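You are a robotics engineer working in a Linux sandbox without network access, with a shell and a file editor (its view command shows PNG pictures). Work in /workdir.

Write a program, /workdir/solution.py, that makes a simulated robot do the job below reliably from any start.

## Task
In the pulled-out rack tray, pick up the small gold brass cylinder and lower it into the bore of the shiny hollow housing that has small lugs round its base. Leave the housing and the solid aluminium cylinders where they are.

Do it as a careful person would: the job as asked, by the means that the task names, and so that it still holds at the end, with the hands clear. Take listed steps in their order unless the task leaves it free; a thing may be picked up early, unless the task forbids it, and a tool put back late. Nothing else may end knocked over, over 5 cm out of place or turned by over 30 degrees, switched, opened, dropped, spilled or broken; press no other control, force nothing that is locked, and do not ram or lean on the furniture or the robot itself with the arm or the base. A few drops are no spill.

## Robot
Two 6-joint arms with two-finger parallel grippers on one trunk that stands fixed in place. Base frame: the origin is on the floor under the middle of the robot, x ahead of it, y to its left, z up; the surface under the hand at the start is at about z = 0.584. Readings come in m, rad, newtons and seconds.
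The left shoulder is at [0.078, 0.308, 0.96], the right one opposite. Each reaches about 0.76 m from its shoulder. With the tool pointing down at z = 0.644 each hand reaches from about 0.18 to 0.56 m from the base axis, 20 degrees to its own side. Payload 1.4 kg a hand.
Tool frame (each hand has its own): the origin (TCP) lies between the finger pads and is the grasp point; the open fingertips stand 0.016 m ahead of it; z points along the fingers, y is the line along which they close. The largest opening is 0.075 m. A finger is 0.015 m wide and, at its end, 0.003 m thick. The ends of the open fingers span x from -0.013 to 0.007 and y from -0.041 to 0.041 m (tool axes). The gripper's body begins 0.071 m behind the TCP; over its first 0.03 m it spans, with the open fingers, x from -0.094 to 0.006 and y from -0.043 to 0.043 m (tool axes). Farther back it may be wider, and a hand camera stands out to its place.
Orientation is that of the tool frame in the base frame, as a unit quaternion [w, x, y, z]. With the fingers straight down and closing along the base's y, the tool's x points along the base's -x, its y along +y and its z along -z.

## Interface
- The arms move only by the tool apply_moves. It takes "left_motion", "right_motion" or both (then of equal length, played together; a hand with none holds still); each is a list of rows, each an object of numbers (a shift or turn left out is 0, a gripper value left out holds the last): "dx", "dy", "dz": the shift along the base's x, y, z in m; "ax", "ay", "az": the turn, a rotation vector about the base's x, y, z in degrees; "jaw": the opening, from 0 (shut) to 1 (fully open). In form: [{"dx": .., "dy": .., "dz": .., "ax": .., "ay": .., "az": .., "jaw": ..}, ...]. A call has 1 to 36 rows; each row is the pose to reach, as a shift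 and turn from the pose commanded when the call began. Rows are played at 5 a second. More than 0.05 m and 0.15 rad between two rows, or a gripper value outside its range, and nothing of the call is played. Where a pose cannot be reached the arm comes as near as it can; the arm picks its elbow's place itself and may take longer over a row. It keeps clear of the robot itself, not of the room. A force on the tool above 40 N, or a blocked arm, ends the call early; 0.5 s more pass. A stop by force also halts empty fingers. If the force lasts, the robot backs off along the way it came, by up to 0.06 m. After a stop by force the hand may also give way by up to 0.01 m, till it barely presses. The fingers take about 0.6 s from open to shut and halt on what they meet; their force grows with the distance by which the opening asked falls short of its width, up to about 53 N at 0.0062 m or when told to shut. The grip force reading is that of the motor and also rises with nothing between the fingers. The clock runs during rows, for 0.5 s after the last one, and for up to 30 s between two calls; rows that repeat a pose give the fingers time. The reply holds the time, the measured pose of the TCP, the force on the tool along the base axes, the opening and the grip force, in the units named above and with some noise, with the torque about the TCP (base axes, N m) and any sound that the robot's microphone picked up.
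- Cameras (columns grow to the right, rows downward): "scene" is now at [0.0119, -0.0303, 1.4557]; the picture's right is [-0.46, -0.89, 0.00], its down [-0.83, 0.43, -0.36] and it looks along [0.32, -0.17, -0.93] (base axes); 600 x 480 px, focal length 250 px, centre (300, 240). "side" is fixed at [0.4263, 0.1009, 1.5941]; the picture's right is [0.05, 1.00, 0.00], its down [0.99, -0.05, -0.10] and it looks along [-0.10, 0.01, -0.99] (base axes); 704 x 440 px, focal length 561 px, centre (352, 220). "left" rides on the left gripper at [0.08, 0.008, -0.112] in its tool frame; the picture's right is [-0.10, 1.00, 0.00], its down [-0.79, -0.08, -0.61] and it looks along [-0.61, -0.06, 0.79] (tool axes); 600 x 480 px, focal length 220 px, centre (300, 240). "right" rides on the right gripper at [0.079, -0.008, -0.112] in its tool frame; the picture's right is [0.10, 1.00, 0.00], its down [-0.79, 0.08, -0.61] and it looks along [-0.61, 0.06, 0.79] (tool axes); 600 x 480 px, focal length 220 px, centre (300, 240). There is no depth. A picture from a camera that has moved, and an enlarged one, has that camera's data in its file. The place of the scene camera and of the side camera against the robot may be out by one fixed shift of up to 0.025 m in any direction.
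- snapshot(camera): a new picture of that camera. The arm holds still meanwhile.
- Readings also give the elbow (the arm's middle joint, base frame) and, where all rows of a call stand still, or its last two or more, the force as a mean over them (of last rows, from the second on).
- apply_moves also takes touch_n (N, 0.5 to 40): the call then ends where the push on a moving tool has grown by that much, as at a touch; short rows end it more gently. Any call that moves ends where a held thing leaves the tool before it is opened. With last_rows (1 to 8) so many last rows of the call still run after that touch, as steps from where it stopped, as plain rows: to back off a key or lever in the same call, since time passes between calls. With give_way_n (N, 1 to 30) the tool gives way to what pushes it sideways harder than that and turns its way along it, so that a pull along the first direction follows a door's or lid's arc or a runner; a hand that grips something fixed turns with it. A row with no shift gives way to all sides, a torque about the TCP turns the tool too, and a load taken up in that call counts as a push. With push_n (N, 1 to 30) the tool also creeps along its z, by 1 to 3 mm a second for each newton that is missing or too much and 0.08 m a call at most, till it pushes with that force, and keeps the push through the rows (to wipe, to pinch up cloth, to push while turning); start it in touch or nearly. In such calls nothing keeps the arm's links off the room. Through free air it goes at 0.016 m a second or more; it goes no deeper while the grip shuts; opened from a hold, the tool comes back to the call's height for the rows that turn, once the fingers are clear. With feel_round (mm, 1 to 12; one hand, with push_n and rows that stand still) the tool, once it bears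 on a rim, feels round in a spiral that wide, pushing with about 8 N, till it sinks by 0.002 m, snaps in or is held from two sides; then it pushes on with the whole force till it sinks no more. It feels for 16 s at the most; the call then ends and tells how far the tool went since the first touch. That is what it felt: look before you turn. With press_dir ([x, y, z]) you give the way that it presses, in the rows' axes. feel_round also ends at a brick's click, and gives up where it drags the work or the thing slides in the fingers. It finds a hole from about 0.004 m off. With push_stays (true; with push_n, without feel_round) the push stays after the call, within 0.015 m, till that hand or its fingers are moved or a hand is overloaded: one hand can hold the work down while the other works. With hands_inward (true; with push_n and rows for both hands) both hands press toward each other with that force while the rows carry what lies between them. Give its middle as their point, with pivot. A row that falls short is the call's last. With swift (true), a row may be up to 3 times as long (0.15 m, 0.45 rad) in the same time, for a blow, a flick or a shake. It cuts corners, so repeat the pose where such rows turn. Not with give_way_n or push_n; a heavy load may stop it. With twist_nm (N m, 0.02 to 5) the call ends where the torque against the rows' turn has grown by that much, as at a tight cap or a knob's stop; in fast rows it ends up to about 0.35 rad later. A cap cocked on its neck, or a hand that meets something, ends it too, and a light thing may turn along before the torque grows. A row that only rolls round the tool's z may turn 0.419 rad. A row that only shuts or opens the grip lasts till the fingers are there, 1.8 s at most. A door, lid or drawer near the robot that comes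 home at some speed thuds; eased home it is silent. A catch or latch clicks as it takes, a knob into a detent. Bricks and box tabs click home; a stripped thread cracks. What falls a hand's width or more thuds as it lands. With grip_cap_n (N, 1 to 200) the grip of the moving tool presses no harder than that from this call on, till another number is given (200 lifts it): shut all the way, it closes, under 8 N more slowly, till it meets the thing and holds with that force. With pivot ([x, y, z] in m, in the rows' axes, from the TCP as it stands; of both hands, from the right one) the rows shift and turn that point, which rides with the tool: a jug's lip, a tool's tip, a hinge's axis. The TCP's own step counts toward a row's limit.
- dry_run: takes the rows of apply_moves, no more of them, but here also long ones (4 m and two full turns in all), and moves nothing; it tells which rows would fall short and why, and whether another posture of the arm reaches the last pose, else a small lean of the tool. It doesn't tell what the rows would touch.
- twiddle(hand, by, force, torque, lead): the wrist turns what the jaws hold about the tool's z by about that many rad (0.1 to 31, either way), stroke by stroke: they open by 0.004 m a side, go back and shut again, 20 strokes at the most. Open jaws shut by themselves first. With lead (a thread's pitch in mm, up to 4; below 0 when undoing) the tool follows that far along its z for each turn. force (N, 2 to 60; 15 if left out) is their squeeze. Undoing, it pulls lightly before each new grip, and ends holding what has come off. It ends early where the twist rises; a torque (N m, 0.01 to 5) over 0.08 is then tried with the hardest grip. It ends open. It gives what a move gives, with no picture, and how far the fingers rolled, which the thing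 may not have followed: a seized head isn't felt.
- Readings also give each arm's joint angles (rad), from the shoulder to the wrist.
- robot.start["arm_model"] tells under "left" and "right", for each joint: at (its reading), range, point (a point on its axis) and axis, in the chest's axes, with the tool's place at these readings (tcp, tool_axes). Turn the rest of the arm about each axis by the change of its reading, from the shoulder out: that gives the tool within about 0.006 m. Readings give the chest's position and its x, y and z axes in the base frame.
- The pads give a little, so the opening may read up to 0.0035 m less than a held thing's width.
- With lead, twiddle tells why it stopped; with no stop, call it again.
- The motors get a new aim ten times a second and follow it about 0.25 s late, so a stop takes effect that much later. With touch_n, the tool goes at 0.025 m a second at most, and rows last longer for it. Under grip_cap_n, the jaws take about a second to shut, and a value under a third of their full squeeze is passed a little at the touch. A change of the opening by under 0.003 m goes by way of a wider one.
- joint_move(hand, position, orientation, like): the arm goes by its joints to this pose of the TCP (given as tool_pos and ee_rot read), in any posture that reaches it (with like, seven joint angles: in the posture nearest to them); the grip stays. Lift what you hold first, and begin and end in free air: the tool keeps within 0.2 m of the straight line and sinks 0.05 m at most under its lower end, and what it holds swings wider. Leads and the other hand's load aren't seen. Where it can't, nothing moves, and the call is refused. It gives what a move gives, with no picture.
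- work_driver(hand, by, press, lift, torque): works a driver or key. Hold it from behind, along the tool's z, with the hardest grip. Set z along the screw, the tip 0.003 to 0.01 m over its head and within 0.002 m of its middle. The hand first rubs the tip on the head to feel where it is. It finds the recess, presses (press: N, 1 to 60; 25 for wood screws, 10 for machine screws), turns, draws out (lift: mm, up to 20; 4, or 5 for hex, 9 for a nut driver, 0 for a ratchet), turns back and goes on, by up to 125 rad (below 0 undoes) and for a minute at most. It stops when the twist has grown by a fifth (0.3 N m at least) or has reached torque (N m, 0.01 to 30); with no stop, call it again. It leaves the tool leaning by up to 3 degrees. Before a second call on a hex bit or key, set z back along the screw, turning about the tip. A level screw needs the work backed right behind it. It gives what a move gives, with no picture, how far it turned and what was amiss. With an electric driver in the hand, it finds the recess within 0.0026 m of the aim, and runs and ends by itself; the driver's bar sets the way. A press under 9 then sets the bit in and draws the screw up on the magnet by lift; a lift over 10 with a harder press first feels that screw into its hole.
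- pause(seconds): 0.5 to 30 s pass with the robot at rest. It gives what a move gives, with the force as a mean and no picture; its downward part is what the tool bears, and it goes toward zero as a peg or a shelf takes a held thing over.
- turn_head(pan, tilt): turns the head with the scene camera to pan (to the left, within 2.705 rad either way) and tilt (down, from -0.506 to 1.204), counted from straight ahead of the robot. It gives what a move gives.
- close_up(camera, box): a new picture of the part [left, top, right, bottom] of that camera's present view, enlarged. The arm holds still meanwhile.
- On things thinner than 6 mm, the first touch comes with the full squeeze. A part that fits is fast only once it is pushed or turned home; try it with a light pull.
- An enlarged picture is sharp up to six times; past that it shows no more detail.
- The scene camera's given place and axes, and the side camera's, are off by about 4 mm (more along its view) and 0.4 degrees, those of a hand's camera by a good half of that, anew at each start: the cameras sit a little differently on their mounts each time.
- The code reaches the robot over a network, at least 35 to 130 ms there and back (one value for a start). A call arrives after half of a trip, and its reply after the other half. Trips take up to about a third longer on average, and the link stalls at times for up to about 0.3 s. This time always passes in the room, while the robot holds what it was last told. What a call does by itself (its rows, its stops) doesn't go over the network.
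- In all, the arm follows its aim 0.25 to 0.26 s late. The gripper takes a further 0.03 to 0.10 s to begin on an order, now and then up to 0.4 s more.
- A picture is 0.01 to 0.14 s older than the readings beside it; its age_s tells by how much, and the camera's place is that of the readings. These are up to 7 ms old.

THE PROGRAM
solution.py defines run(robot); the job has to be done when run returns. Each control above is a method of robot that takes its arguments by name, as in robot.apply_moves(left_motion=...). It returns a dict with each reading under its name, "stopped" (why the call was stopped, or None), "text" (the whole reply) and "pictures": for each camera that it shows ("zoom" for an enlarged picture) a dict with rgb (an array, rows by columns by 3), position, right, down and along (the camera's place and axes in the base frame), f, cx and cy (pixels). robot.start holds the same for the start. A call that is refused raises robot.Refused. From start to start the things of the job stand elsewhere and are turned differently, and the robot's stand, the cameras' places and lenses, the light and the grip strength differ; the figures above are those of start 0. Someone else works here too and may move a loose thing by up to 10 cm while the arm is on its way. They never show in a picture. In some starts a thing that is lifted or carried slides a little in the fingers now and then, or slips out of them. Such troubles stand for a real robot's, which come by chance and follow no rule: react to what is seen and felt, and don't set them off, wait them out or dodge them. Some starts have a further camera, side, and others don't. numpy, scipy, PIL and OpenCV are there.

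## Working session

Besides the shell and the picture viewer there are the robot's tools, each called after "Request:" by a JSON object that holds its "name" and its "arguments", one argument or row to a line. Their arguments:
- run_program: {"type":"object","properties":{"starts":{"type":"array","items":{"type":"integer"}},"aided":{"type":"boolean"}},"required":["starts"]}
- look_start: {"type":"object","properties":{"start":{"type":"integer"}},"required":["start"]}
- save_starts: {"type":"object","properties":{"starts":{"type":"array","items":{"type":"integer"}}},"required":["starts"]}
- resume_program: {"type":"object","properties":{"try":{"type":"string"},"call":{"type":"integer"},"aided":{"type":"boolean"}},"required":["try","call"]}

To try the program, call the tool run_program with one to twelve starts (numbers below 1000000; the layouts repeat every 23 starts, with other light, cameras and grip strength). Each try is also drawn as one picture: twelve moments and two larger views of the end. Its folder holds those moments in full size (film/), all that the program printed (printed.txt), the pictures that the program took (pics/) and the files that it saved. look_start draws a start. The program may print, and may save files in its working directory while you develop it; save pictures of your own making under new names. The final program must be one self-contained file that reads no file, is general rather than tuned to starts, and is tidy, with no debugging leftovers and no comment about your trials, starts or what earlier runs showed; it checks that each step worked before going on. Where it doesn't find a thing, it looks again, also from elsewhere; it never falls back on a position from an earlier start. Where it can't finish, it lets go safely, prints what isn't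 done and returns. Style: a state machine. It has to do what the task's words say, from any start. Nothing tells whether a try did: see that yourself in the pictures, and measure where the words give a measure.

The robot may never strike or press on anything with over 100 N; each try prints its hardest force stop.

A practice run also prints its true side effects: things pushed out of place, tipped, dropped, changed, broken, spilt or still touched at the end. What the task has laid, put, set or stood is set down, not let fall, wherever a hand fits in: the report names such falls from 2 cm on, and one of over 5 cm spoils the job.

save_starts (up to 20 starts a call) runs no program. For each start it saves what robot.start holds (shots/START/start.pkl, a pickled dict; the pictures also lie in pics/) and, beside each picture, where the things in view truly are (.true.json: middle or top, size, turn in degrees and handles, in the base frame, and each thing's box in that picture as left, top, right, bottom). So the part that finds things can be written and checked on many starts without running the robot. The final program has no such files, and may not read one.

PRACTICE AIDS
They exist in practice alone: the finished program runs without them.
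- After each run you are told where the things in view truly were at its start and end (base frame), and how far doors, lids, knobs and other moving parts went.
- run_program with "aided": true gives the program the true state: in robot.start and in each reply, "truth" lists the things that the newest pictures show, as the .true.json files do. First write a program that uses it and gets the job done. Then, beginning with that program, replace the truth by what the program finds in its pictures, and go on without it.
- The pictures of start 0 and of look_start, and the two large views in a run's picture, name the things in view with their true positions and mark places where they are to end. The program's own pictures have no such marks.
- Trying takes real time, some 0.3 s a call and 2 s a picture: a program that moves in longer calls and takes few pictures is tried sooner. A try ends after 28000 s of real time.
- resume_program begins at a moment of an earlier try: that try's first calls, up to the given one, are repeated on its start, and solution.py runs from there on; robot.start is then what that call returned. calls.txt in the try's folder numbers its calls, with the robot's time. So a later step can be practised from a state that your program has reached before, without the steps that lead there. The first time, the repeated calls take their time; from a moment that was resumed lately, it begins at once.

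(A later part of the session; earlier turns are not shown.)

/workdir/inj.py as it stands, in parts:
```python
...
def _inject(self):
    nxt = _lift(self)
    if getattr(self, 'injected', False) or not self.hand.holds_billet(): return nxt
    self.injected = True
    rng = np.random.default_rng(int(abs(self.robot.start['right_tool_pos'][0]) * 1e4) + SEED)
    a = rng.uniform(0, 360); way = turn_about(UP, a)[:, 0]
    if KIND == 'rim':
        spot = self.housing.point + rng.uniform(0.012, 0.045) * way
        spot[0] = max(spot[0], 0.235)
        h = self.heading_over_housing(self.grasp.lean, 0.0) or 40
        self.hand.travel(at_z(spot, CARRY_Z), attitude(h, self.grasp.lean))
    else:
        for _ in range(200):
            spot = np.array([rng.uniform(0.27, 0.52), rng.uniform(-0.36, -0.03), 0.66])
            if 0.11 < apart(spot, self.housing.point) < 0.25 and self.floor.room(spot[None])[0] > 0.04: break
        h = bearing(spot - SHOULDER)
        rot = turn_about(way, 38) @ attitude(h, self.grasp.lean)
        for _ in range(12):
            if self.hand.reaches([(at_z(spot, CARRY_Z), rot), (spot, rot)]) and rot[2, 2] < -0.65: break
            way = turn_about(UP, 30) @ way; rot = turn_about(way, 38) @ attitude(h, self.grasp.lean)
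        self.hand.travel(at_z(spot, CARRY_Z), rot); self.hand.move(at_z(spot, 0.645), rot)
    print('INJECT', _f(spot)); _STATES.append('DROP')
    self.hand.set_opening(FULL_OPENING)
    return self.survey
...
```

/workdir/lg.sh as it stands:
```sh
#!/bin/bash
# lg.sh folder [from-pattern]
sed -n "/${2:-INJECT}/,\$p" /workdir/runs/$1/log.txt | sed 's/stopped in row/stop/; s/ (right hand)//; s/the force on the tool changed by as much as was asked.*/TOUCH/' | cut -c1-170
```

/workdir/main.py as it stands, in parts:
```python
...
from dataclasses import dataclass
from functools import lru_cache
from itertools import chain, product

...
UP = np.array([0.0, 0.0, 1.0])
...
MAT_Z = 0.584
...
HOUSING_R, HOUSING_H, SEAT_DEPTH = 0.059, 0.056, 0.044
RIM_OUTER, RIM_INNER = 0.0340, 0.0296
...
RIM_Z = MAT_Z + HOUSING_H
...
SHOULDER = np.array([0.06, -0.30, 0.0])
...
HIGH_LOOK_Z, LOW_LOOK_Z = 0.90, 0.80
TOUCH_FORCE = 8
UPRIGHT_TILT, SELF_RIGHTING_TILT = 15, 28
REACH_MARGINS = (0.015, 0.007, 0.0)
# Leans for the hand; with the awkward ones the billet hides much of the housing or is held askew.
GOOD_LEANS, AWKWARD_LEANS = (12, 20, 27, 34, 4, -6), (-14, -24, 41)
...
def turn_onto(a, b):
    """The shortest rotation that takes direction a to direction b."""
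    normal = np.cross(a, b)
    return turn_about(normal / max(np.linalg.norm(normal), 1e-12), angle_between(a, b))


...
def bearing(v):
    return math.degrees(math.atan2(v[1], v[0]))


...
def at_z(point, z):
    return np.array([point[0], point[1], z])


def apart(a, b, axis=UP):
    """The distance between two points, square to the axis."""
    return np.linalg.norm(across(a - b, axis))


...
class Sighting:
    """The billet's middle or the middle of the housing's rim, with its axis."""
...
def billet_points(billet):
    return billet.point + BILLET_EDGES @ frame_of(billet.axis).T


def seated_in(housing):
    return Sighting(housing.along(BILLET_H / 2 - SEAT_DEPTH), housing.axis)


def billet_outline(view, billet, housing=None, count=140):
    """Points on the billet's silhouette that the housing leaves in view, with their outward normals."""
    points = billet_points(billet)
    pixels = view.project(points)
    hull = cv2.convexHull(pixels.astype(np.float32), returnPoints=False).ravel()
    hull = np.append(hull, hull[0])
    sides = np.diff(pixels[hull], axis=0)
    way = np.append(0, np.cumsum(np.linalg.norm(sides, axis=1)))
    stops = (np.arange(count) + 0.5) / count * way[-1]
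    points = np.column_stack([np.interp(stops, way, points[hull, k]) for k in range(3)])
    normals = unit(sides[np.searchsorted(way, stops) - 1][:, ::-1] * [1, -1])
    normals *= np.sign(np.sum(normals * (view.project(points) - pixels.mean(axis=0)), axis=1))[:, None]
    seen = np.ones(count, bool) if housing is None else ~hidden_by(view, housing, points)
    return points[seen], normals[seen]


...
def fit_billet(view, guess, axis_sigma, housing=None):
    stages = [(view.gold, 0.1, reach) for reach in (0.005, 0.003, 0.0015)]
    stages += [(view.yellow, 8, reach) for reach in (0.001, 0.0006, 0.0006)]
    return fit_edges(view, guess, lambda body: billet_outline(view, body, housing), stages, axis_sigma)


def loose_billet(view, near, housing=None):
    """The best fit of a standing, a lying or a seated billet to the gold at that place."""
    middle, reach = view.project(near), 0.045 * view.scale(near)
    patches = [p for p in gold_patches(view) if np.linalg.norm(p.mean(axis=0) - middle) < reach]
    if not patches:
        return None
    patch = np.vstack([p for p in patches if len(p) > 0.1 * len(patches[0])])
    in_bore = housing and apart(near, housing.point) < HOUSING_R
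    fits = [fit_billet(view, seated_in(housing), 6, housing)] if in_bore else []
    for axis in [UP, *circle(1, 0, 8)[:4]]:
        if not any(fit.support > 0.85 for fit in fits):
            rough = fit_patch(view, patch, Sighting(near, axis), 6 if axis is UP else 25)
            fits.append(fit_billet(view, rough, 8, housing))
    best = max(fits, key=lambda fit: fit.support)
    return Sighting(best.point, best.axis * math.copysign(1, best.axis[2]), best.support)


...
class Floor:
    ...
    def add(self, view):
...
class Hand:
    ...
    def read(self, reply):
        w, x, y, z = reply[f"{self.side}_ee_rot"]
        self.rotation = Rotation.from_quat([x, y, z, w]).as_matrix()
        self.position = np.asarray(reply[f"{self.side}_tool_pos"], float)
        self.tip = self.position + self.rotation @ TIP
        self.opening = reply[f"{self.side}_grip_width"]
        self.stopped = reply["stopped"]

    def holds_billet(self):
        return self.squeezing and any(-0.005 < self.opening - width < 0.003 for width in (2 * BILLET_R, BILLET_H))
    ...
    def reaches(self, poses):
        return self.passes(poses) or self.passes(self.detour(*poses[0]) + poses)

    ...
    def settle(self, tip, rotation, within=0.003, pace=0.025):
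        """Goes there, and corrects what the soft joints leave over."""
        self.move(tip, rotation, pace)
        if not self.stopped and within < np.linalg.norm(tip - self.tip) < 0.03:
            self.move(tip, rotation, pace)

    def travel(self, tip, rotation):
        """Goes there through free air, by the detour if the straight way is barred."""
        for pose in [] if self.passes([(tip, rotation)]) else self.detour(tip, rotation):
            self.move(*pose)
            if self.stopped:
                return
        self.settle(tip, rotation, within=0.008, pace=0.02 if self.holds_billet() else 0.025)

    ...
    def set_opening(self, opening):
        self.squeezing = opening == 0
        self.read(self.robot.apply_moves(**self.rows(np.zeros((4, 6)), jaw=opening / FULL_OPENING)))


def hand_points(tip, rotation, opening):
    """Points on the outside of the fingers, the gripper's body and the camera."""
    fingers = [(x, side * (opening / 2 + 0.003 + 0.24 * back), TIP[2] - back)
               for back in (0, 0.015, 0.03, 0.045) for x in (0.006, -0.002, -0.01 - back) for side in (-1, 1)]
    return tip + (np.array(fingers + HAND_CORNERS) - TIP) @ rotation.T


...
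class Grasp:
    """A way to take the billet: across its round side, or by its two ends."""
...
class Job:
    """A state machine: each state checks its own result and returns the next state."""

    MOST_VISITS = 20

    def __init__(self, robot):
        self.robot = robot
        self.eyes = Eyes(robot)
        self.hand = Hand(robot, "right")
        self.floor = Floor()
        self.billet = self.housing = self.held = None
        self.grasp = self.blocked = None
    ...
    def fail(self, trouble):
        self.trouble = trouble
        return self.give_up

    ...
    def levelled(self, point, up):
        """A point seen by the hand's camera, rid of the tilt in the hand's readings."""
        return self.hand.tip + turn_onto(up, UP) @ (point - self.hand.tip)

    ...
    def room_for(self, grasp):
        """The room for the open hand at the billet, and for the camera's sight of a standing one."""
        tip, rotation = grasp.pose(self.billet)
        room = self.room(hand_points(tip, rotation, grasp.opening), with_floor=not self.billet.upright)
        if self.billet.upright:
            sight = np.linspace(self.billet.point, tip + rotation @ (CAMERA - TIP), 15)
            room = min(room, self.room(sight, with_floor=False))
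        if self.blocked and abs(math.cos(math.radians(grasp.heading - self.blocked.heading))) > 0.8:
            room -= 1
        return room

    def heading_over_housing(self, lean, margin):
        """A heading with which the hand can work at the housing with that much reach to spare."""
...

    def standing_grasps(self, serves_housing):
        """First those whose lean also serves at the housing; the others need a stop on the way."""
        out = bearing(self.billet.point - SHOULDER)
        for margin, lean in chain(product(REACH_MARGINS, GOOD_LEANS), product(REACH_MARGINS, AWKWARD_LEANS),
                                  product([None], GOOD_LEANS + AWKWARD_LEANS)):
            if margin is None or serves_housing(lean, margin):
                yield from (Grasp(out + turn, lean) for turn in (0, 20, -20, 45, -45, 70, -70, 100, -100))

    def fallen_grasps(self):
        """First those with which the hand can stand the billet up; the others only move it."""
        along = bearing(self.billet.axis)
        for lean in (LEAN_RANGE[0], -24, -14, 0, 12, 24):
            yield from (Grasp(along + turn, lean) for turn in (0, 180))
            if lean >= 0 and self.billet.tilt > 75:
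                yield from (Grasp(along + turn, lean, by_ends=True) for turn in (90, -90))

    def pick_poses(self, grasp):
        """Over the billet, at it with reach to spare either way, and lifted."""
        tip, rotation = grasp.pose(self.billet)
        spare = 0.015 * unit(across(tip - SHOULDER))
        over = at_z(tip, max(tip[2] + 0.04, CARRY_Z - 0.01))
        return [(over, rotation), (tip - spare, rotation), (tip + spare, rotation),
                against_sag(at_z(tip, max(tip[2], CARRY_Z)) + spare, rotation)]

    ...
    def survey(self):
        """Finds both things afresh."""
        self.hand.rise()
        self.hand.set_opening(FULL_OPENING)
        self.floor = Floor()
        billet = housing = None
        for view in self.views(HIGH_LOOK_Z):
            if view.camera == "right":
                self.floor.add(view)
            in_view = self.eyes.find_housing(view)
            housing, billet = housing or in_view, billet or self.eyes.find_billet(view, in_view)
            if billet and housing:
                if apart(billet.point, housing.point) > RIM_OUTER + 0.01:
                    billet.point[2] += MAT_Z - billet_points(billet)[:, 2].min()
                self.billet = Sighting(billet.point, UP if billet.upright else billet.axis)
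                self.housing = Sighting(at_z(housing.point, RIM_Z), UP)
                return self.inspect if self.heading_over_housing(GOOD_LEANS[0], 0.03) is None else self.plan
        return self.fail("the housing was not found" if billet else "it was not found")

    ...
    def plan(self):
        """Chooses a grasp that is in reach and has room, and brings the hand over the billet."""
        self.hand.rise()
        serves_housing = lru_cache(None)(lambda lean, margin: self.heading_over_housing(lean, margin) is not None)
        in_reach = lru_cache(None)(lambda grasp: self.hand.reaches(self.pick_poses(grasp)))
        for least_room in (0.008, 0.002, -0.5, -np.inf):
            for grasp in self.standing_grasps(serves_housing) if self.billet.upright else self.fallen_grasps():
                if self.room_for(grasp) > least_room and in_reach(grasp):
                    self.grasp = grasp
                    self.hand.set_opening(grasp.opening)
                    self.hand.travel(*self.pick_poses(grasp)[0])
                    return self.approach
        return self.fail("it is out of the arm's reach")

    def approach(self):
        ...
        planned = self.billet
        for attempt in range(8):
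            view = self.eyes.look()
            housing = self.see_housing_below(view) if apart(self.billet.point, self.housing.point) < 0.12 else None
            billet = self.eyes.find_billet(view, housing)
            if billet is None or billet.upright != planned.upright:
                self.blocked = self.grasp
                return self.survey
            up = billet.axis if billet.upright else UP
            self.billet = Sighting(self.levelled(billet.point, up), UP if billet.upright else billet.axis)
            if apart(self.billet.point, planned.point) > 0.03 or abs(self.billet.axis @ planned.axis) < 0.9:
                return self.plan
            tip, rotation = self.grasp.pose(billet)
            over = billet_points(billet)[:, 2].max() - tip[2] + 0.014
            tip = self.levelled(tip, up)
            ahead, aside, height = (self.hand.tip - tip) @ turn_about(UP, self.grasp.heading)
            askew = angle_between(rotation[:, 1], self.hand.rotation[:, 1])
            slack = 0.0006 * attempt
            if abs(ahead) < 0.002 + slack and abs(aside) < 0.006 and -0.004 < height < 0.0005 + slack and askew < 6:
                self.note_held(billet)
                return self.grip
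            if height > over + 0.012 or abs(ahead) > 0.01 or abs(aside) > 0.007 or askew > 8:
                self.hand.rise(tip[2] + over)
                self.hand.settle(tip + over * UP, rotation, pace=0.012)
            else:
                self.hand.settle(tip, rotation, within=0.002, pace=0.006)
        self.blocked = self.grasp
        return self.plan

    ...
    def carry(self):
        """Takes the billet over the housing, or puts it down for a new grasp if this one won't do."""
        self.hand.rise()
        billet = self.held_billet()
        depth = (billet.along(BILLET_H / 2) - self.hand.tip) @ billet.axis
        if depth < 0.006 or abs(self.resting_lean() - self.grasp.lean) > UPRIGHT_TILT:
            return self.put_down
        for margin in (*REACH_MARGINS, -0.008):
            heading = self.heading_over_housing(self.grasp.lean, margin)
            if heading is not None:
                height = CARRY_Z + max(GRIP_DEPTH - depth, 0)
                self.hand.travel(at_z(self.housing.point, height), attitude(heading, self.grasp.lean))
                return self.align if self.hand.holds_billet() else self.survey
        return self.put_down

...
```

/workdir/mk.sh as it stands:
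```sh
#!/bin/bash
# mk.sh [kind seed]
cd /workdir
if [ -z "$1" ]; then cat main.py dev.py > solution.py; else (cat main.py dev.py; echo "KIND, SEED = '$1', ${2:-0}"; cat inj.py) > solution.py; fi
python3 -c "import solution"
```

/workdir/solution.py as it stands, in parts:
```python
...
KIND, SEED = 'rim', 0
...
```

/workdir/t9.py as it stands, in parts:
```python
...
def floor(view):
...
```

Request:
{"name": "run_program", "arguments": {
  "starts": [0,5,6,7],
  "aided": true
}}

```text
start 0: the program ran to its end; ended at 667 s after 621 calls; force stops 1, the hardest at 41 N; side effects: brass was dropped, not set down; picture: runs/018_start0/film.png
truly, at the start (base frame, m): 40 x 55 mm brass billet middle [0.553, -0.042, 0.611], turned 65.0 degrees; machined housing middle [0.376, -0.139, 0.612], turned 155.0 degrees; plywood offcut middle [0.409, -0.618, 0.977], turned 180.0 degrees; 89 x 160 mm aluminium billet middle [0.504, -0.59, 0.841], turned -160.0 degrees
truly, at the end (base frame, m): 40 x 55 mm brass billet middle [0.393, -0.13, 0.623], turned 58.0 degrees; machined housing middle [0.391, -0.127, 0.612], turned 162.0 degrees; plywood offcut middle [0.409, -0.618, 0.977], turned 180.0 degrees
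truly, parts that move: upper middle rack drawer slides from 0 (shut) to 527 (open) mm: 527 at the start, 527 to 527 on the way, 527 at the end
make_room survey plan approach grip lift DROP survey plan approach survey plan approach survey plan approach survey plan approach survey plan approach survey plan approach survey plan approach survey plan approach survey plan approach survey plan approach plan approach survey plan approach survey plan approach survey plan approach survey plan approach survey plan approach survey plan approach survey plan approach survey plan approach survey give_up withdraw
#341 stopped in row 2 (right hand): the force on the tool passed its limit at 41 N (the readings are from after the
Not done: the brass cylinder was not seen seated in the housing's bore, because the step 'plan' failed again and again.

start 5: the program ran to its end; ended at 744 s after 2550 calls; force stops 55, the hardest at 49 N; side effects: brass was dropped, not set down; picture: runs/018_start5/film.png
truly, at the start (base frame, m): 40 x 55 mm brass billet middle [0.445, -0.122, 0.611], turned -131.0 degrees; machined housing middle [0.293, -0.189, 0.612], turned -167.0 degrees; plywood offcut middle [0.409, -0.618, 0.977], turned -180.0 degrees; 89 x 160 mm aluminium billet middle [0.504, -0.59, 0.841], turned -160.0 degrees
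truly, at the end (base frame, m): 40 x 55 mm brass billet middle [0.287, -0.19, 0.623], turned -104.0 degrees; machined housing middle [0.294, -0.193, 0.612], turned -164.0 degrees; plywood offcut middle [0.409, -0.618, 0.977], turned -180.0 degrees; 120 x 57 mm aluminium disc middle [0.7, -0.102, 0.612], turned -175.0 degrees; 89 x 160 mm aluminium billet middle [0.504, -0.59, 0.841], turned -160.0 degrees
truly, parts that move: upper middle rack drawer slides from 0 (shut) to 527 (open) mm: 527 at the start, 526.7 to 527 on the way, 527 at the end
make_room survey plan approach grip lift DROP survey plan approach plan approach plan approach plan approach plan approach plan approach plan approach plan approach plan approach plan approach plan approach plan approach plan approach plan approach plan approach plan approach plan approach plan approach grip survey plan approach give_up withdraw
#162 stopped in row 2 (right hand): the force on the tool passed its limit at 44 N (the readings are from after the
#172 stopped in row 3 (right hand): the force on the tool passed its limit at 44 N (the readings are from after the
#182 stopped in row 2 (right hand): the force on the tool passed its limit at 46 N (the readings are from after the
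#295 stopped in row 2 (right hand): the force on the tool passed its limit at 43 N (the readings are from after the
#305 stopped in row 2 (right hand): the force on the tool passed its limit at 44 N (the readings are from after the
#427 stopped in row 2 (right hand): the force on the tool passed its limit at 42 N (the readings are from after the
#437
Not done: the brass cylinder was not seen seated in the housing's bore, because the step 'plan' failed again and again.

start 6: the program ran to its end; ended at 98 s after 197 calls; force stops 0; side effects: none; picture: runs/018_start6/film.png
truly, at the start (base frame, m): 40 x 55 mm brass billet middle [0.553, -0.051, 0.611], turned 87.0 degrees; machined housing middle [0.435, -0.083, 0.612], turned -44.0 degrees; plywood offcut middle [0.409, -0.618, 0.977], turned 180.0 degrees; 89 x 160 mm aluminium billet middle [0.504, -0.59, 0.841], turned -160.0 degrees
truly, at the end (base frame, m): 40 x 55 mm brass billet middle [0.433, -0.086, 0.624], turned 96.0 degrees; machined housing middle [0.434, -0.084, 0.612], turned -45.0 degrees; 120 x 57 mm aluminium disc middle [0.7, -0.145, 0.612], turned -175.0 degrees; plywood offcut middle [0.409, -0.618, 0.977], turned 180.0 degrees
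truly, parts that move: upper middle rack drawer slides from 0 (shut) to 527 (open) mm: 527 at the start, 526.9 to 527 on the way, 527 at the end
make_room survey plan approach grip lift DROP survey plan approach grip lift carry align insert release verify withdraw

Done: the brass cylinder stands in the housing's bore.

start 7: the program ran to its end; ended at 305 s after 823 calls; force stops 3, the hardest at 42 N; side effects: none; picture: runs/018_start7/film.png
truly, at the start (base frame, m): 40 x 55 mm brass billet middle [0.575, -0.122, 0.611], turned 90.0 degrees; machined housing middle [0.421, -0.078, 0.612], turned -163.0 degrees; plywood offcut middle [0.459, -0.618, 0.977], turned 180.0 degrees; 89 x 160 mm aluminium billet middle [0.554, -0.59, 0.841], turned -160.0 degrees
truly, at the end (base frame, m): 40 x 55 mm brass billet middle [0.422, -0.076, 0.623], turned 15.0 degrees; machined housing middle [0.425, -0.074, 0.612], turned -158.0 degrees; plywood offcut middle [0.459, -0.618, 0.977], turned 180.0 degrees
truly, parts that move: upper middle rack drawer slides from 0 (shut) to 527 (open) mm: 527 at the start, 526.9 to 527 on the way, 527 at the end
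make_room survey plan approach plan approach grip lift DROP survey plan approach plan approach grip survey plan approach plan approach grip survey plan approach plan approach grip lift carry align insert release verify withdraw
#205 stopped in row 3 (right hand): the force on the tool passed its limit at 41 N (the readings are from after the
#437 stopped in row 3 (right hand): the force on the tool passed its limit at 41 N (the readings are from after the
#675 stopped in row 3 (right hand): the force on the tool passed its limit at 42 N (the readings are from after the
Done: the brass cylinder stands in the housing's bore.
```

```bash
cd /workdir && ./lg.sh 018_start0 | sed -n 1,34p; echo ------; ./lg.sh 018_start5 | sed -n 1,42p
```

```text
INJECT [381.8, -168.8, 640.0]
  #53 t34.3 d[0.0, 0.0, 0.0] a[0.0, 0.0, 0.0]  -> [383.7, -165.0, 729.0] w0.0745 F[0.3, 1.9, -1.9] 
survey (call 53) 
  #54 t35.7 d[0.0, 0.0, 0.0] a[0.0, 0.0, 0.0]  -> [383.8, -165.0, 729.1] w0.0745 F[0.9, 0.6, -2.3] 
  #56 t38.2 d[14.2, -5.3, 186.9] a[-7.6, 22.1, -16.2]  -> [403.4, -167.5, 924.0] w0.0745 F[-7.5, -2.4, -2.8] 
  #57 t39.2 d[-5.4, -2.8, -8.0] a[-0.1, 1.7, -1.0]  -> [400.9, -169.6, 918.5] w0.0745 F[-1.0, -0.2, 0.2] 
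    truth [([0.377, -0.141, 0.624], 20, 50.0), ([0.376, -0.139, 0.612], 0, 155.0)]
    find_housing right p[360.0, -148.9, 643.4] ax[4.1, 0.9, 57.1] sup 0.77
    find_billet right p[359.2, -151.4, 625.7] ax[10.9, -17.3, 53.5] sup 0.86
plan (call 61) 
  #63 t43.2 d[0.0, 0.0, 0.0] a[0.0, 0.0, 0.0]  -> [400.7, -169.5, 918.3] w0.0637 F[-0.8, -0.8, 1.1] 
  #65 t47.2 d[-34.6, 7.2, -207.8] a[14.6, 32.4, -65.5]  -> [366.8, -164.2, 709.3] w0.0637 F[-0.7, 0.4, 1.4] 
approach (call 65) Grasp(heading=-57.7323077036129, lean=-33, by_ends=False)
    truth [([0.377, -0.141, 0.624], 20, 50.0), ([0.376, -0.139, 0.612], 0, 155.0)]
    find_housing right p[371.7, -145.4, 641.2] ax[6.9, 1.1, 56.9] sup 0.75
    find_billet right p[370.1, -148.1, 624.3] ax[14.2, -16.6, 53.0] sup 0.82
  #69 t51.0 d[11.8, 5.9, -23.9] a[-1.6, 2.4, 1.2]  -> [378.9, -158.5, 685.6] w0.0637 F[-3.4, -0.7, 2.0] 
    truth [([0.377, -0.141, 0.624], 20, 50.0), ([0.376, -0.139, 0.612], 0, 155.0)]
    find_housing right p[374.0, -142.1, 642.5] ax[7.2, 1.6, 56.8] sup 0.74
    find_billet right p[373.8, -145.6, 625.6] ax[10.0, -14.2, 54.6] sup 0.81
  #73 t55.9 d[1.8, 3.0, -38.7] a[0.3, -1.6, -0.1]  -> [379.4, -156.3, 654.3] w0.0636 F[-3.3, -1.9, 5.3] 
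  #74 t57.1 d[1.3, 0.8, -7.4] a[-0.0, -1.4, -0.2]  -> [379.8, -156.0, 653.8] w0.0632 F[-1.0, -4.1, 8.0] 
    truth [([0.377, -0.141, 0.624], 20, 50.0), ([0.376, -0.139, 0.612], 0, 155.0)]
    find_housing right p[378.8, -140.4, 642.1] ax[6.7, 1.2, 56.9] sup 0.73
    find_billet right p[378.4, -143.6, 624.9] ax[10.2, -15.0, 54.4] sup 0.81
  #78 t61.0 d[5.5, 2.2, -7.7] a[-0.3, -1.3, -0.1]  -> [380.2, -155.6, 653.5] w0.0632 F[-6.0, -5.6, 12.9] 
  #79 t62.2 d[5.1, 1.8, -7.4] a[-0.9, -1.5, 0.3]  -> [380.4, -155.5, 653.2] w0.0632 F[-5.3, -7.8, 15.1] 
    truth [([0.377, -0.141, 0.624], 20, 50.0), ([0.376, -0.139, 0.612], 0, 155.0)]
    find_housing right p[378.9, -140.5, 641.4] ax[6.6, 1.6, 56.9] sup 0.72
    find_billet right p[378.6, -143.7, 624.3] ax[10.3, -14.9, 54.4] sup 0.80
  #83 t66.0 d[5.1, 1.7, -7.7] a[-0.9, -1.5, 0.2]  -> [380.7, -155.4, 652.9] w0.0626 F[-4.2, -11.1, 16.3] 
  #84 t67.2 d[4.8, 1.6, -7.4] a[-1.0, -1.8, 0.1]  -> [380.9, -155.1, 652.7] w0.0626 F[-5.3, -12.1, 21.3] 
    truth [([0.377, -0.141, 0.624], 20, 50.0), ([0.376, -0.139, 0.612], 0, 155.0)]
    find_housing right p[379.6, -139.9, 640.8] ax[6.5, 1.7, 56.9] sup 0.72
------
INJECT [287.4, -168.0, 640.0]
  #37 t30.2 d[0.0, 0.0, 0.0] a[0.0, 0.0, 0.0]  -> [285.7, -167.7, 724.7] w0.0746 F[1.4, -0.7, -3.2] 
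survey (call 37) 
  #38 t31.5 d[0.0, 0.0, 0.0] a[0.0, 0.0, 0.0]  -> [285.8, -167.6, 724.7] w0.0746 F[0.1, -0.6, -3.7] 
  #40 t34.1 d[112.2, -2.7, 191.3] a[-4.2, 12.5, -16.0]  -> [402.3, -166.2, 920.2] w0.0746 F[-9.0, -2.3, -1.8] 
    truth [([0.289, -0.189, 0.623], 0, -105.0), ([0.29, -0.192, 0.612], 0, -167.0)]
    find_housing right p[280.7, -194.3, 643.8] ax[1.9, 0.4, 57.3] sup 0.71
    find_billet right p[278.9, -190.8, 627.4] ax[2.2, -0.4, 57.3] sup 0.68
plan (call 50) 
  #145 t43.2 d[0.0, 0.0, 0.0] a[0.0, 0.0, 0.0]  -> [403.7, -166.3, 920.1] w0.0638 F[-2.5, -1.4, -0.7] 
  #147 t45.8 d[-129.5, -26.9, -208.9] a[3.1, -9.7, 16.4]  -> [278.7, -193.4, 717.8] w0.0638 F[0.7, 0.3, 3.9] 
approach (call 147) Grasp(heading=26.50888778555209, lean=12, by_ends=False)
    truth [([0.289, -0.189, 0.623], 0, -105.0), ([0.29, -0.192, 0.612], 0, -167.0)]
    find_housing right p[284.9, -194.7, 637.9] ax[1.3, -0.1, 57.3] sup 0.74
    find_billet right p[283.8, -191.1, 620.8] ax[1.2, 0.1, 57.3] sup 0.87
  #151 t48.5 d[2.2, -0.1, -39.9] a[0.5, -0.1, 0.9]  -> [276.8, -194.5, 675.8] w0.0638 F[-0.8, 0.2, 1.8] 
  #152 t49.4 d[4.1, 1.0, 2.1] a[0.2, -0.3, -0.2]  -> [282.1, -192.2, 676.0] w0.0638 F[-1.2, -0.3, 0.4] 
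    truth [([0.289, -0.189, 0.623], 0, -105.0), ([0.29, -0.192, 0.612], 0, -167.0)]
    find_housing right p[286.4, -195.3, 637.9] ax[1.8, 0.3, 57.3] sup 0.70
    find_billet right p[285.2, -191.9, 620.9] ax[1.9, 0.5, 57.3] sup 0.91
  #156 t52.3 d[-0.2, -1.8, -26.4] a[0.0, 0.1, -0.0]  -> [282.3, -194.1, 655.4] w0.0638 F[-1.8, 0.0, 9.5] 
  #157 t53.2 d[-0.4, 0.1, -5.8] a[-0.1, -0.2, -0.1]  -> [282.2, -194.0, 655.0] w0.0638 F[-5.4, -1.6, 21.4] 
    truth [([0.289, -0.189, 0.623], 0, -105.0), ([0.29, -0.192, 0.612], 0, -167.0)]
    find_housing right p[286.4, -194.8, 637.4] ax[1.8, 0.4, 57.3] sup 0.65
    find_billet right p[285.6, -191.2, 619.9] ax[2.5, 0.5, 57.2] sup 0.76
  #161 t56.2 d[-0.4, 0.4, -6.4] a[0.1, -0.1, -0.1]  -> [281.9, -193.5, 654.6] w0.0639 F[-3.4, -2.3, 35.2] 
  #162 t57.1 d[-0.1, -0.1, -6.0] a[0.4, -0.3, -0.2]  -> [277.7, -195.5, 655.8] w0.0636 F[-0.1, 0.3, 1.1] stop 2: the force on the tool passed its limit at 44 N (the readi
    truth [([0.289, -0.189, 0.623], 0, -105.0), ([0.29, -0.192, 0.612], 0, -167.0)]
    find_housing right p[286.9, -194.8, 638.1] ax[1.7, 0.4, 57.3] sup 0.65
    find_billet right p[285.7, -191.0, 620.8] ax[2.4, 0.5, 57.2] sup 0.82
  #166 t60.0 d[4.2, 2.1, -6.1] a[0.9, -1.5, -0.1]  -> [283.3, -193.0, 655.2] w0.0632 F[-1.4, 0.0, 15.3] 
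  #167 t60.9 d[-1.4, -0.4, -5.5] a[-0.3, 0.0, -0.1]  -> [282.8, -192.5, 655.0] w0.0632 F[-2.0, -3.0, 25.1] 
    truth [([0.289, -0.189, 0.623], 0, -105.0), ([0.29, -0.192, 0.612], 0, -167.0)]
    find_housing right p[286.3, -194.1, 637.4] ax[1.7, 0.5, 57.3] sup 0.66
    find_billet right p[285.3, -190.6, 620.2] ax[2.4, 0.4, 57.2] sup 0.82
  #171 t63.9 d[-1.4, -0.5, -6.2] a[-0.1, 0.3, -0.2]  -> [283.0, -192.9, 654.8] w0.0632 F[-4.4, -4.0, 36.1] 
  #172 t65.0 d[-1.6, -0.1, -6.0] a[-0.1, 0.3, -0.2]  -> [278.7, -194.6, 655.6] w0.0634 F[0.1, 0.9, 3.6] stop 3: the force on the tool passed its limit at 44 N (the readin
    truth [([0.289, -0.189, 0.623], 0, -105.0), ([0.29, -0.192, 0.612], 0, -167.0)]
    find_housing right p[286.3, -194.3, 637.9] ax[1.7, 0.5, 57.3] sup 0.65
    find_billet right p[285.2, -190.8, 620.8] ax[2.0, 0.3, 57.3] sup 0.89
  #176 t67.1 d[2.6, 1.4, -6.0] a[0.3, -0.8, -0.3]  -> [278.9, -194.9, 654.6] w0.0634 F[-2.3, 0.1, 15.5] 
  #177 t68.1 d[2.4, 1.7, -5.0] a[0.7, -0.4, 0.2]  -> [278.9, -195.1, 654.3] w0.0634 F[-4.7, 0.6, 25.4] 
```

```bash
cd /workdir && python3 - <<'EOF'
s=open('main.py').read()
def rep(a,b):
    global s
    assert s.count(a)==1,(s.count(a),a)
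    s=s.replace(a,b)
rep('''TOUCH_FORCE = 8
UPRIGHT_TILT, SELF_RIGHTING_TILT = 15, 28
''','''TOUCH_FORCE, BLOCKED_FORCE = 8, 16
UPRIGHT_TILT, SELF_RIGHTING_TILT, ASKEW_TILT = 45, 28, 15
''')
rep('''self.grasp.lean) > UPRIGHT_TILT:''','''self.grasp.lean) > ASKEW_TILT:''')
rep('''        self.stopped = reply["stopped"]
''','''        self.stopped = reply["stopped"]
        self.pressing = reply[f"{self.side}_force"][2] > BLOCKED_FORCE
''')
rep('''        if not self.stopped and within <''','''        if not (self.stopped or self.pressing) and within <''')
rep('''        if self.billet.upright:
            sight = np.linspace''','''        if self.billet.upright and not in_bore(self.billet.point, self.housing):
            sight = np.linspace''')
rep('''def billet_outline(view''','''def in_bore(point, housing):
    """Whether the point is in the housing's bore or over it."""
    return housing is not None and apart(point, housing.point, housing.axis) < RIM_OUTER


def billet_outline(view''')
rep('''    in_bore = housing and apart(near, housing.point) < HOUSING_R
    fits = [fit_billet(view, seated_in(housing), 6, housing)] if in_bore else []
''','''    fits = [fit_billet(view, seated_in(housing), 6, housing)] if in_bore(near, housing) else []
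''')
rep('''                if apart(billet.point, housing.point) > RIM_OUTER + 0.01:
                    billet.point[2] += MAT_Z - billet_points(billet)[:, 2].min()
                self.billet = Sighting(billet.point, UP if billet.upright else billet.axis)
                self.housing = Sighting(at_z(housing.point, RIM_Z), UP)
''','''                billet.axis = turn_onto(housing.axis, UP) @ billet.axis
                billet.point[2] += (RIM_Z - housing.point[2] if in_bore(billet.point, housing) else
                                    MAT_Z - billet_points(billet)[:, 2].min())
                self.billet, self.housing = billet, Sighting(at_z(housing.point, RIM_Z), UP)
''')
rep('''(0.008, 0.002, -0.5, -np.inf)''','''(0.008, 0.002, -0.005, -0.009, -0.5, -np.inf)''')
rep('''            up = billet.axis if billet.upright else UP
            self.billet = Sighting(self.levelled(billet.point, up), UP if billet.upright else billet.axis)
''','''            up = housing.axis if housing else billet.axis if billet.upright else UP
            self.billet = Sighting(self.levelled(billet.point, up), turn_onto(up, UP) @ billet.axis)
''')
rep('''            over = billet_points(billet)[:, 2].max() - tip[2] + 0.014
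''','''            if in_bore(billet.point, housing):
                over_rim = (hand_points(tip, rotation, self.grasp.opening) - housing.point) @ up
                tip = tip - min(over_rim.min(), 0) * up
            over = billet_points(billet)[:, 2].max() - tip[2] + 0.014
''')
rep('''                return self.grip
            if height > over''','''                return self.grip
            if self.hand.stopped or self.hand.pressing:
                break
            if height > over''')
rep('MOST_VISITS = 20','MOST_VISITS = 14')
open('main.py','w').write(s)
EOF
./mk.sh rim 0;  ./lg.sh 018_start7 | sed -n 1,12p;  ./lg.sh 018_start6 | sed -n 1,8p
```

```text
INJECT [420.7, -58.4, 640.0]
  #85 t43.9 d[0.0, 0.0, 0.0] a[0.0, 0.0, 0.0]  -> [422.0, -54.2, 736.5] w0.0748 F[1.9, 0.2, -1.3] 
survey (call 85) 
  #86 t45.3 d[0.0, 0.0, 0.0] a[0.0, 0.0, 0.0]  -> [422.0, -54.1, 736.7] w0.0748 F[0.9, 0.3, -1.8] 
  #88 t47.9 d[-24.0, -116.2, 179.3] a[-8.6, 21.4, -21.7]  -> [402.5, -165.8, 922.7] w0.0748 F[-2.2, -2.3, -1.7] 
  #89 t48.9 d[-4.5, -4.5, -6.7] a[-0.2, 1.0, -0.3]  -> [400.5, -168.4, 918.7] w0.0748 F[2.9, 1.1, 0.2] 
    truth [([0.42, -0.07, 0.623], 0, 58.0), ([0.423, -0.075, 0.612], 0, -163.0)]
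    find_housing right p[427.2, -69.2, 640.1] ax[-1.7, -1.0, 57.3] sup 0.78
    find_billet right p[423.6, -64.4, 624.7] ax[-1.2, -0.4, 57.3] sup 0.93
plan (call 93) 
  #174 t58.9 d[0.0, 0.0, 0.0] a[0.0, 0.0, 0.0]  -> [399.7, -169.5, 918.4] w0.0635 F[1.8, 1.3, 0.9] 
  #176 t61.8 d[19.5, 102.2, -207.2] a[4.4, -10.8, 23.1]  -> [418.6, -69.0, 714.7] w0.0635 F[-3.5, -3.2, 1.5] 
INJECT [433.0, -67.8, 641.9]
  #52 t33.1 d[0.0, 0.0, 0.0] a[0.0, 0.0, 0.0]  -> [435.3, -65.1, 731.3] w0.0747 F[0.7, 0.6, -3.4] 
survey (call 52) 
  #53 t34.5 d[0.0, 0.0, 0.0] a[0.0, 0.0, 0.0]  -> [435.5, -65.0, 731.4] w0.0747 F[1.4, 0.4, -2.6] 
  #55 t37.1 d[-37.5, -105.3, 184.6] a[-8.1, 21.6, -19.5]  -> [404.3, -165.2, 923.9] w0.0747 F[-5.2, -2.6, -3.1] 
  #56 t38.1 d[-6.3, -5.1, -7.9] a[0.1, 1.4, -0.2]  -> [399.5, -170.2, 917.4] w0.0747 F[4.7, 3.2, 1.3] 
    truth [([0.434, -0.083, 0.624], 0, 96.0), ([0.435, -0.084, 0.612], 0, -45.0)]
    find_housing right p[431.5, -86.9, 641.9] ax[-0.3, -0.3, 57.3] sup 0.76
```

Request:
{"name": "run_program", "arguments": {
  "starts": [0,5,7,8],
  "aided": true
}}

```text
start 0: the program ran to its end; ended at 90 s after 120 calls; force stops 0; side effects: none; picture: runs/019_start0/film.png
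truly, at the start (base frame, m): 40 x 55 mm brass billet middle [0.553, -0.042, 0.611], turned 65.0 degrees; machined housing middle [0.376, -0.139, 0.612], turned 155.0 degrees; plywood offcut middle [0.409, -0.618, 0.977], turned 180.0 degrees; 89 x 160 mm aluminium billet middle [0.504, -0.59, 0.841], turned -160.0 degrees
truly, at the end (base frame, m): 40 x 55 mm brass billet middle [0.376, -0.141, 0.624], turned 69.0 degrees; machined housing middle [0.376, -0.139, 0.612], turned 155.0 degrees; plywood offcut middle [0.409, -0.618, 0.977], turned 180.0 degrees
truly, parts that move: upper middle rack drawer slides from 0 (shut) to 527 (open) mm: 527 at the start, 527 to 527 on the way, 527 at the end
make_room survey plan approach grip lift DROP survey plan approach grip lift carry align insert release verify withdraw

Done: the brass cylinder stands in the housing's bore.

start 5: the program ran to its end; ended at 114 s after 328 calls; force stops 0; side effects: none; picture: runs/019_start5/film.png
truly, at the start (base frame, m): 40 x 55 mm brass billet middle [0.445, -0.122, 0.611], turned -131.0 degrees; machined housing middle [0.293, -0.189, 0.612], turned -167.0 degrees; plywood offcut middle [0.409, -0.618, 0.977], turned -180.0 degrees; 89 x 160 mm aluminium billet middle [0.504, -0.59, 0.841], turned -160.0 degrees
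truly, at the end (base frame, m): 40 x 55 mm brass billet middle [0.294, -0.19, 0.624], turned -148.0 degrees; machined housing middle [0.293, -0.189, 0.612], turned -166.0 degrees; 120 x 57 mm aluminium disc middle [0.7, -0.102, 0.612], turned -175.0 degrees; plywood offcut middle [0.409, -0.618, 0.977], turned -180.0 degrees; 89 x 160 mm aluminium billet middle [0.504, -0.59, 0.841], turned -160.0 degrees
truly, parts that move: upper middle rack drawer slides from 0 (shut) to 527 (open) mm: 527 at the start, 526.9 to 527 on the way, 526.9 at the end
make_room survey plan approach grip lift DROP survey plan approach grip survey plan approach grip lift carry align insert release verify withdraw

Done: the brass cylinder stands in the housing's bore.

start 7: the program ran to its end; ended at 138 s after 318 calls; force stops 0; side effects: none; picture: runs/019_start7/film.png
truly, at the start (base frame, m): 40 x 55 mm brass billet middle [0.575, -0.122, 0.611], turned 90.0 degrees; machined housing middle [0.421, -0.078, 0.612], turned -163.0 degrees; plywood offcut middle [0.459, -0.618, 0.977], turned 180.0 degrees; 89 x 160 mm aluminium billet middle [0.554, -0.59, 0.841], turned -160.0 degrees
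truly, at the end (base frame, m): 40 x 55 mm brass billet middle [0.416, -0.084, 0.623], turned 102.0 degrees; machined housing middle [0.421, -0.082, 0.612], turned -163.0 degrees; plywood offcut middle [0.459, -0.618, 0.977], turned 180.0 degrees
truly, parts that move: upper middle rack drawer slides from 0 (shut) to 527 (open) mm: 527 at the start, 526.9 to 527 on the way, 527 at the end
make_room survey plan approach grip lift DROP survey plan approach grip lift survey plan approach grip lift carry align insert release verify withdraw
#166 stopped in row 6 (right hand): the held thing left the tool; the commanded pose is now the measured one
Done: the brass cylinder stands in the housing's bore.

start 8: the program ran to its end; ended at 84 s after 100 calls; force stops 0; side effects: none; picture: runs/019_start8/film.png
truly, at the start (base frame, m): 40 x 55 mm brass billet middle [0.509, -0.248, 0.611], turned -151.0 degrees; machined housing middle [0.317, -0.096, 0.612], turned 18.0 degrees; plywood offcut middle [0.409, -0.618, 0.977], turned 180.0 degrees; 89 x 160 mm aluminium billet middle [0.504, -0.59, 0.841], turned -160.0 degrees
truly, at the end (base frame, m): 40 x 55 mm brass billet middle [0.318, -0.096, 0.624], turned -126.0 degrees; machined housing middle [0.317, -0.096, 0.612], turned 18.0 degrees; 120 x 57 mm aluminium disc middle [0.7, -0.187, 0.612], turned -175.0 degrees; plywood offcut middle [0.409, -0.618, 0.977], turned 180.0 degrees
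truly, parts that move: upper middle rack drawer slides from 0 (shut) to 527 (open) mm: 527 at the start, 527 to 527 on the way, 527 at the end; upper middle drawer runner slides from 0 (shut) to 266 (open) mm: 263.5 at the start, 263.5 to 263.5 on the way, 263.5 at the end
make_room survey plan approach grip lift DROP survey plan approach grip lift carry align insert release verify withdraw

Done: the brass cylinder stands in the housing's bore.
```

```bash
cd /workdir; ./lg.sh 019_start5 | sed -n 6,34p; echo -----; ./lg.sh 019_start7 | grep -v "find_housing" | sed -n 6,32p; for r in 0 8; do ./lg.sh 019_start$r | grep -m1 truth; done
```

```text
    truth [([0.292, -0.185, 0.623], 17, -120.0), ([0.293, -0.189, 0.612], 0, -166.0)]
    find_housing right None
    find_billet right p[282.7, -187.9, 626.0] ax[-2.1, 16.3, 54.9] sup 0.99
  #44 t36.3 d[-38.2, -30.5, -5.3] a[-6.2, 20.3, 14.5]  -> [362.8, -197.3, 914.8] w0.0745 F[-2.4, -0.8, -0.3] 
    truth [([0.292, -0.185, 0.623], 17, -120.0), ([0.293, -0.189, 0.612], 0, -166.0)]
    find_housing right p[282.3, -195.1, 645.9] ax[1.8, 0.7, 57.3] sup 0.74
plan (call 52) 
  #147 t43.7 d[0.0, 0.0, 0.0] a[0.0, 0.0, 0.0]  -> [362.9, -197.7, 914.7] w0.0636 F[-1.4, -0.8, 0.8] 
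  #149 t46.3 d[-85.9, 15.9, -203.5] a[-4.0, -27.3, 6.5]  -> [279.5, -180.5, 712.9] w0.0636 F[1.7, 0.2, 2.6] 
approach (call 149) Grasp(heading=26.73273203282296, lean=4, by_ends=False)
    truth [([0.292, -0.185, 0.623], 17, -120.0), ([0.293, -0.189, 0.612], 0, -166.0)]
    find_housing right p[289.5, -192.9, 639.1] ax[0.8, 0.4, 57.3] sup 0.68
    find_billet right p[288.3, -189.4, 622.4] ax[-2.5, 16.3, 54.9] sup 0.92
  #153 t48.8 d[4.3, -2.3, -29.4] a[-0.0, -0.6, 0.4]  -> [279.6, -183.6, 683.0] w0.0636 F[-2.0, -1.1, 2.3] 
  #154 t49.8 d[4.2, 0.8, 0.5] a[0.2, -0.5, 0.2]  -> [285.3, -182.0, 683.3] w0.0636 F[0.1, 0.9, 0.4] 
    truth [([0.292, -0.185, 0.623], 17, -120.0), ([0.293, -0.189, 0.612], 0, -166.0)]
    find_housing right p[290.1, -193.5, 639.0] ax[0.7, 0.3, 57.3] sup 0.67
    find_billet right p[289.0, -189.9, 622.3] ax[-2.4, 16.3, 54.9] sup 0.94
  #158 t52.4 d[-1.2, -1.6, -18.9] a[-0.1, 0.1, 0.4]  -> [283.4, -184.9, 664.5] w0.0636 F[-1.4, 0.0, 1.9] 
    truth [([0.292, -0.185, 0.623], 17, -120.0), ([0.293, -0.189, 0.612], 0, -166.0)]
    find_housing right p[290.9, -193.1, 638.8] ax[0.9, 0.3, 57.3] sup 0.66
    find_billet right p[290.0, -189.5, 622.0] ax[-3.1, 16.0, 54.9] sup 0.75
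grip (call 161) 
  #162 t56.1 d[0.0, 0.0, 0.0] a[0.0, 0.0, 0.0]  -> [284.8, -177.9, 666.4] w0.0001 F[-1.0, 2.1, 6.4] 
  #163 t57.9 d[0.0, 0.0, 0.0] a[0.0, 0.0, 0.0]  -> [286.7, -182.0, 664.9] w0.064 F[0.1, 0.5, 1.9] 
survey (call 163) 
  #164 t59.4 d[0.0, 0.0, 56.3] a[0.0, 0.0, 0.0]  -> [284.0, -184.0, 715.2] w0.064 F[1.9, 1.6, -0.5] 
  #165 t61.0 d[0.0, 0.0, 0.0] a[0.0, 0.0, 0.0]  -> [284.1, -184.4, 715.3] w0.0751 F[1.5, 1.0, -2.6] 
  #166 t61.9 d[0.0, 0.0, 5.9] a[0.0, 0.0, 0.0]  -> [283.8, -184.2, 721.2] w0.0751 F[0.0, 0.5, -2.5] 
-----
  #64 t43.7 d[-6.9, -7.7, -10.6] a[-0.2, 2.5, -0.4]  -> [401.9, -170.6, 924.1] w0.0746 F[0.8, 1.0, 1.3] 
    truth [([0.423, -0.086, 0.623], 16, 99.0), ([0.422, -0.082, 0.612], 0, -163.0)]
    find_billet right p[426.9, -79.8, 624.5] ax[3.3, -15.8, 55.0] sup 0.96
plan (call 68) 
  #149 t53.2 d[0.0, 0.0, 0.0] a[0.0, 0.0, 0.0]  -> [400.7, -170.8, 922.9] w0.0638 F[1.4, 0.3, 0.4] 
  #151 t56.1 d[25.1, 81.2, -212.2] a[18.4, -5.1, 20.6]  -> [425.8, -93.1, 710.3] w0.0638 F[-3.9, -1.9, 2.2] 
approach (call 151) Grasp(heading=30.966934527042365, lean=12, by_ends=False)
    truth [([0.423, -0.086, 0.623], 16, 99.0), ([0.422, -0.082, 0.612], 0, -163.0)]
    find_billet right p[424.8, -75.0, 623.0] ax[2.8, -16.5, 54.8] sup 1.00
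  #155 t58.7 d[-4.7, 6.5, -26.9] a[1.1, -0.2, 1.3]  -> [423.9, -84.9, 684.4] w0.0638 F[-2.9, -2.2, 2.7] 
  #156 t59.7 d[-2.8, -1.7, -1.0] a[-0.3, 0.3, -0.2]  -> [420.0, -86.8, 681.5] w0.0638 F[-1.5, -0.5, 2.1] 
    truth [([0.423, -0.086, 0.623], 16, 99.0), ([0.422, -0.082, 0.612], 0, -163.0)]
    find_billet right p[424.0, -74.9, 623.2] ax[2.5, -16.9, 54.7] sup 1.00
  #160 t62.3 d[1.4, 1.0, -15.6] a[-0.0, -0.2, -0.2]  -> [419.4, -85.7, 666.9] w0.0638 F[-2.6, -1.8, 3.1] 
  #161 t63.3 d[2.0, -0.1, -1.0] a[0.1, -0.2, -0.0]  -> [422.7, -84.8, 666.4] w0.0638 F[-2.2, -2.1, 1.5] 
    truth [([0.423, -0.086, 0.623], 16, 99.0), ([0.422, -0.082, 0.612], 0, -163.0)]
    find_billet right p[423.6, -75.3, 622.9] ax[3.1, -16.3, 54.8] sup 1.00
grip (call 164) 
  #165 t66.1 d[0.0, 0.0, 0.0] a[0.0, 0.0, 0.0]  -> [424.2, -86.0, 665.7] w0.0395 F[-0.6, -0.7, 1.5] 
lift (call 165) 
  #166 t67.9 d[16.5, 9.9, 34.6] a[1.8, -3.1, 0.0]  -> [434.2, -80.2, 688.8] w0.0001 F[2.2, 1.5, -0.6] stop 6: the held thing left the tool; the commanded pose is now the 
survey (call 166) 
  #167 t69.3 d[0.0, 0.0, 31.6] a[0.0, 0.0, 0.0]  -> [431.4, -82.4, 712.2] w0.0001 F[3.8, 1.1, -2.3] 
  #168 t71.1 d[0.0, 0.0, 0.0] a[0.0, 0.0, 0.0]  -> [429.4, -82.6, 712.0] w0.0749 F[3.2, 1.1, -1.7] 
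  #169 t72.1 d[0.0, 0.0, 8.5] a[0.0, 0.0, 0.0]  -> [429.7, -82.9, 718.4] w0.0749 F[2.1, 0.4, -2.1] 
  #171 t74.8 d[-31.7, -87.4, 197.6] a[-19.6, 7.2, -21.3]  -> [397.7, -168.9, 918.0] w0.0749 F[-2.4, -0.3, -2.2] 
    truth [([0.42, -0.075, 0.623], 0, 101.0), ([0.422, -0.082, 0.612], 0, -163.0)]
    truth [([0.377, -0.165, 0.668], 0, 66.0), ([0.376, -0.139, 0.612], 0, 155.0)]
    truth [([0.303, -0.069, 0.668], 0, -118.0), ([0.317, -0.096, 0.612], 0, 18.0)]
```

```bash
cd /workdir && python3 - <<'EOF'
s=open('main.py').read()
def rep(a,b):
    global s
    assert s.count(a)==1,(s.count(a),a)
    s=s.replace(a,b)
rep('''        serves_housing = lru_cache(None)(lambda lean, margin: self.heading_over_housing(lean, margin) is not None)
        in_reach = lru_cache(None)(lambda grasp: self.hand.reaches(self.pick_poses(grasp)))
        for least_room in (0.008, 0.002, -0.005, -0.009, -0.5, -np.inf):
            for grasp in self.standing_grasps(serves_housing) if self.billet.upright else self.fallen_grasps():
                if self.room_for(grasp) > least_room and in_reach(grasp):
                    self.grasp = grasp
                    self.hand.set_opening(grasp.opening)
                    self.hand.travel(*self.pick_poses(grasp)[0])
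                    return self.approach
        return self.fail("it is out of the arm's reach")
''','''        for grasp in self.roomy_first(self.standing_grasps() if self.billet.upright else self.fallen_grasps()):
            if self.hand.reaches(self.pick_poses(grasp)):
                self.grasp = grasp
                self.hand.set_opening(grasp.opening)
                self.hand.travel(*self.pick_poses(grasp)[0])
                return self.approach
        return self.fail("it is out of the arm's reach")
''')
rep('''    def standing_grasps(self, serves_housing):
        """First those whose lean also serves at the housing; the others need a stop on the way."""
        out = bearing(self.billet.point - SHOULDER)
        for margin, lean in chain(product(REACH_MARGINS, GOOD_LEANS), product(REACH_MARGINS, AWKWARD_LEANS),
                                  product([None], GOOD_LEANS + AWKWARD_LEANS)):
            if margin is None or serves_housing(lean, margin):
                yield from (Grasp(out + turn, lean) for turn in (0, 20, -20, 45, -45, 70, -70, 100, -100))
''','''    def standing_grasps(self):
        """First those whose lean also serves at the housing; the others need a stop on the way."""
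        out, offered = bearing(self.billet.point - SHOULDER), set()
        for margin, lean in chain(product(REACH_MARGINS, GOOD_LEANS), product(REACH_MARGINS, AWKWARD_LEANS),
                                  product([None], GOOD_LEANS + AWKWARD_LEANS)):
            if lean not in offered and (margin is None or self.heading_over_housing(lean, margin) is not None):
                offered.add(lean)
                yield from (Grasp(out + turn, lean) for turn in (0, 20, -20, 45, -45, 70, -70, 100, -100))
''')
rep('''    def pick_poses(self, grasp):''','''    def roomy_first(self, grasps):
        """The grasps with ample room in their own order, then the cramped ones by their room."""
        cramped = []
        for grasp in grasps:
            room = self.room_for(grasp)
            if room > AMPLE_ROOM:
                yield grasp
            else:
                cramped.append((math.floor(min(room, 0.003) / 0.003), grasp))
        yield from (grasp for _, grasp in sorted(cramped, key=lambda entry: -entry[0]))

    def pick_poses(self, grasp):''')
rep('from functools import lru_cache\n','')
rep('REACH_MARGINS = (0.015, 0.007, 0.0)\n','REACH_MARGINS, AMPLE_ROOM = (0.015, 0.007, 0.0), 0.008\n')
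open('main.py','w').write(s)
s=open('inj.py').read()
rep('rng.uniform(0.012, 0.045)','(rng.uniform(0.012, 0.045) if SEED < 10 else rng.uniform(0.033, 0.055))')
open('inj.py','w').write(s)
EOF
./mk.sh rim 10
```

```text
(no output)
```

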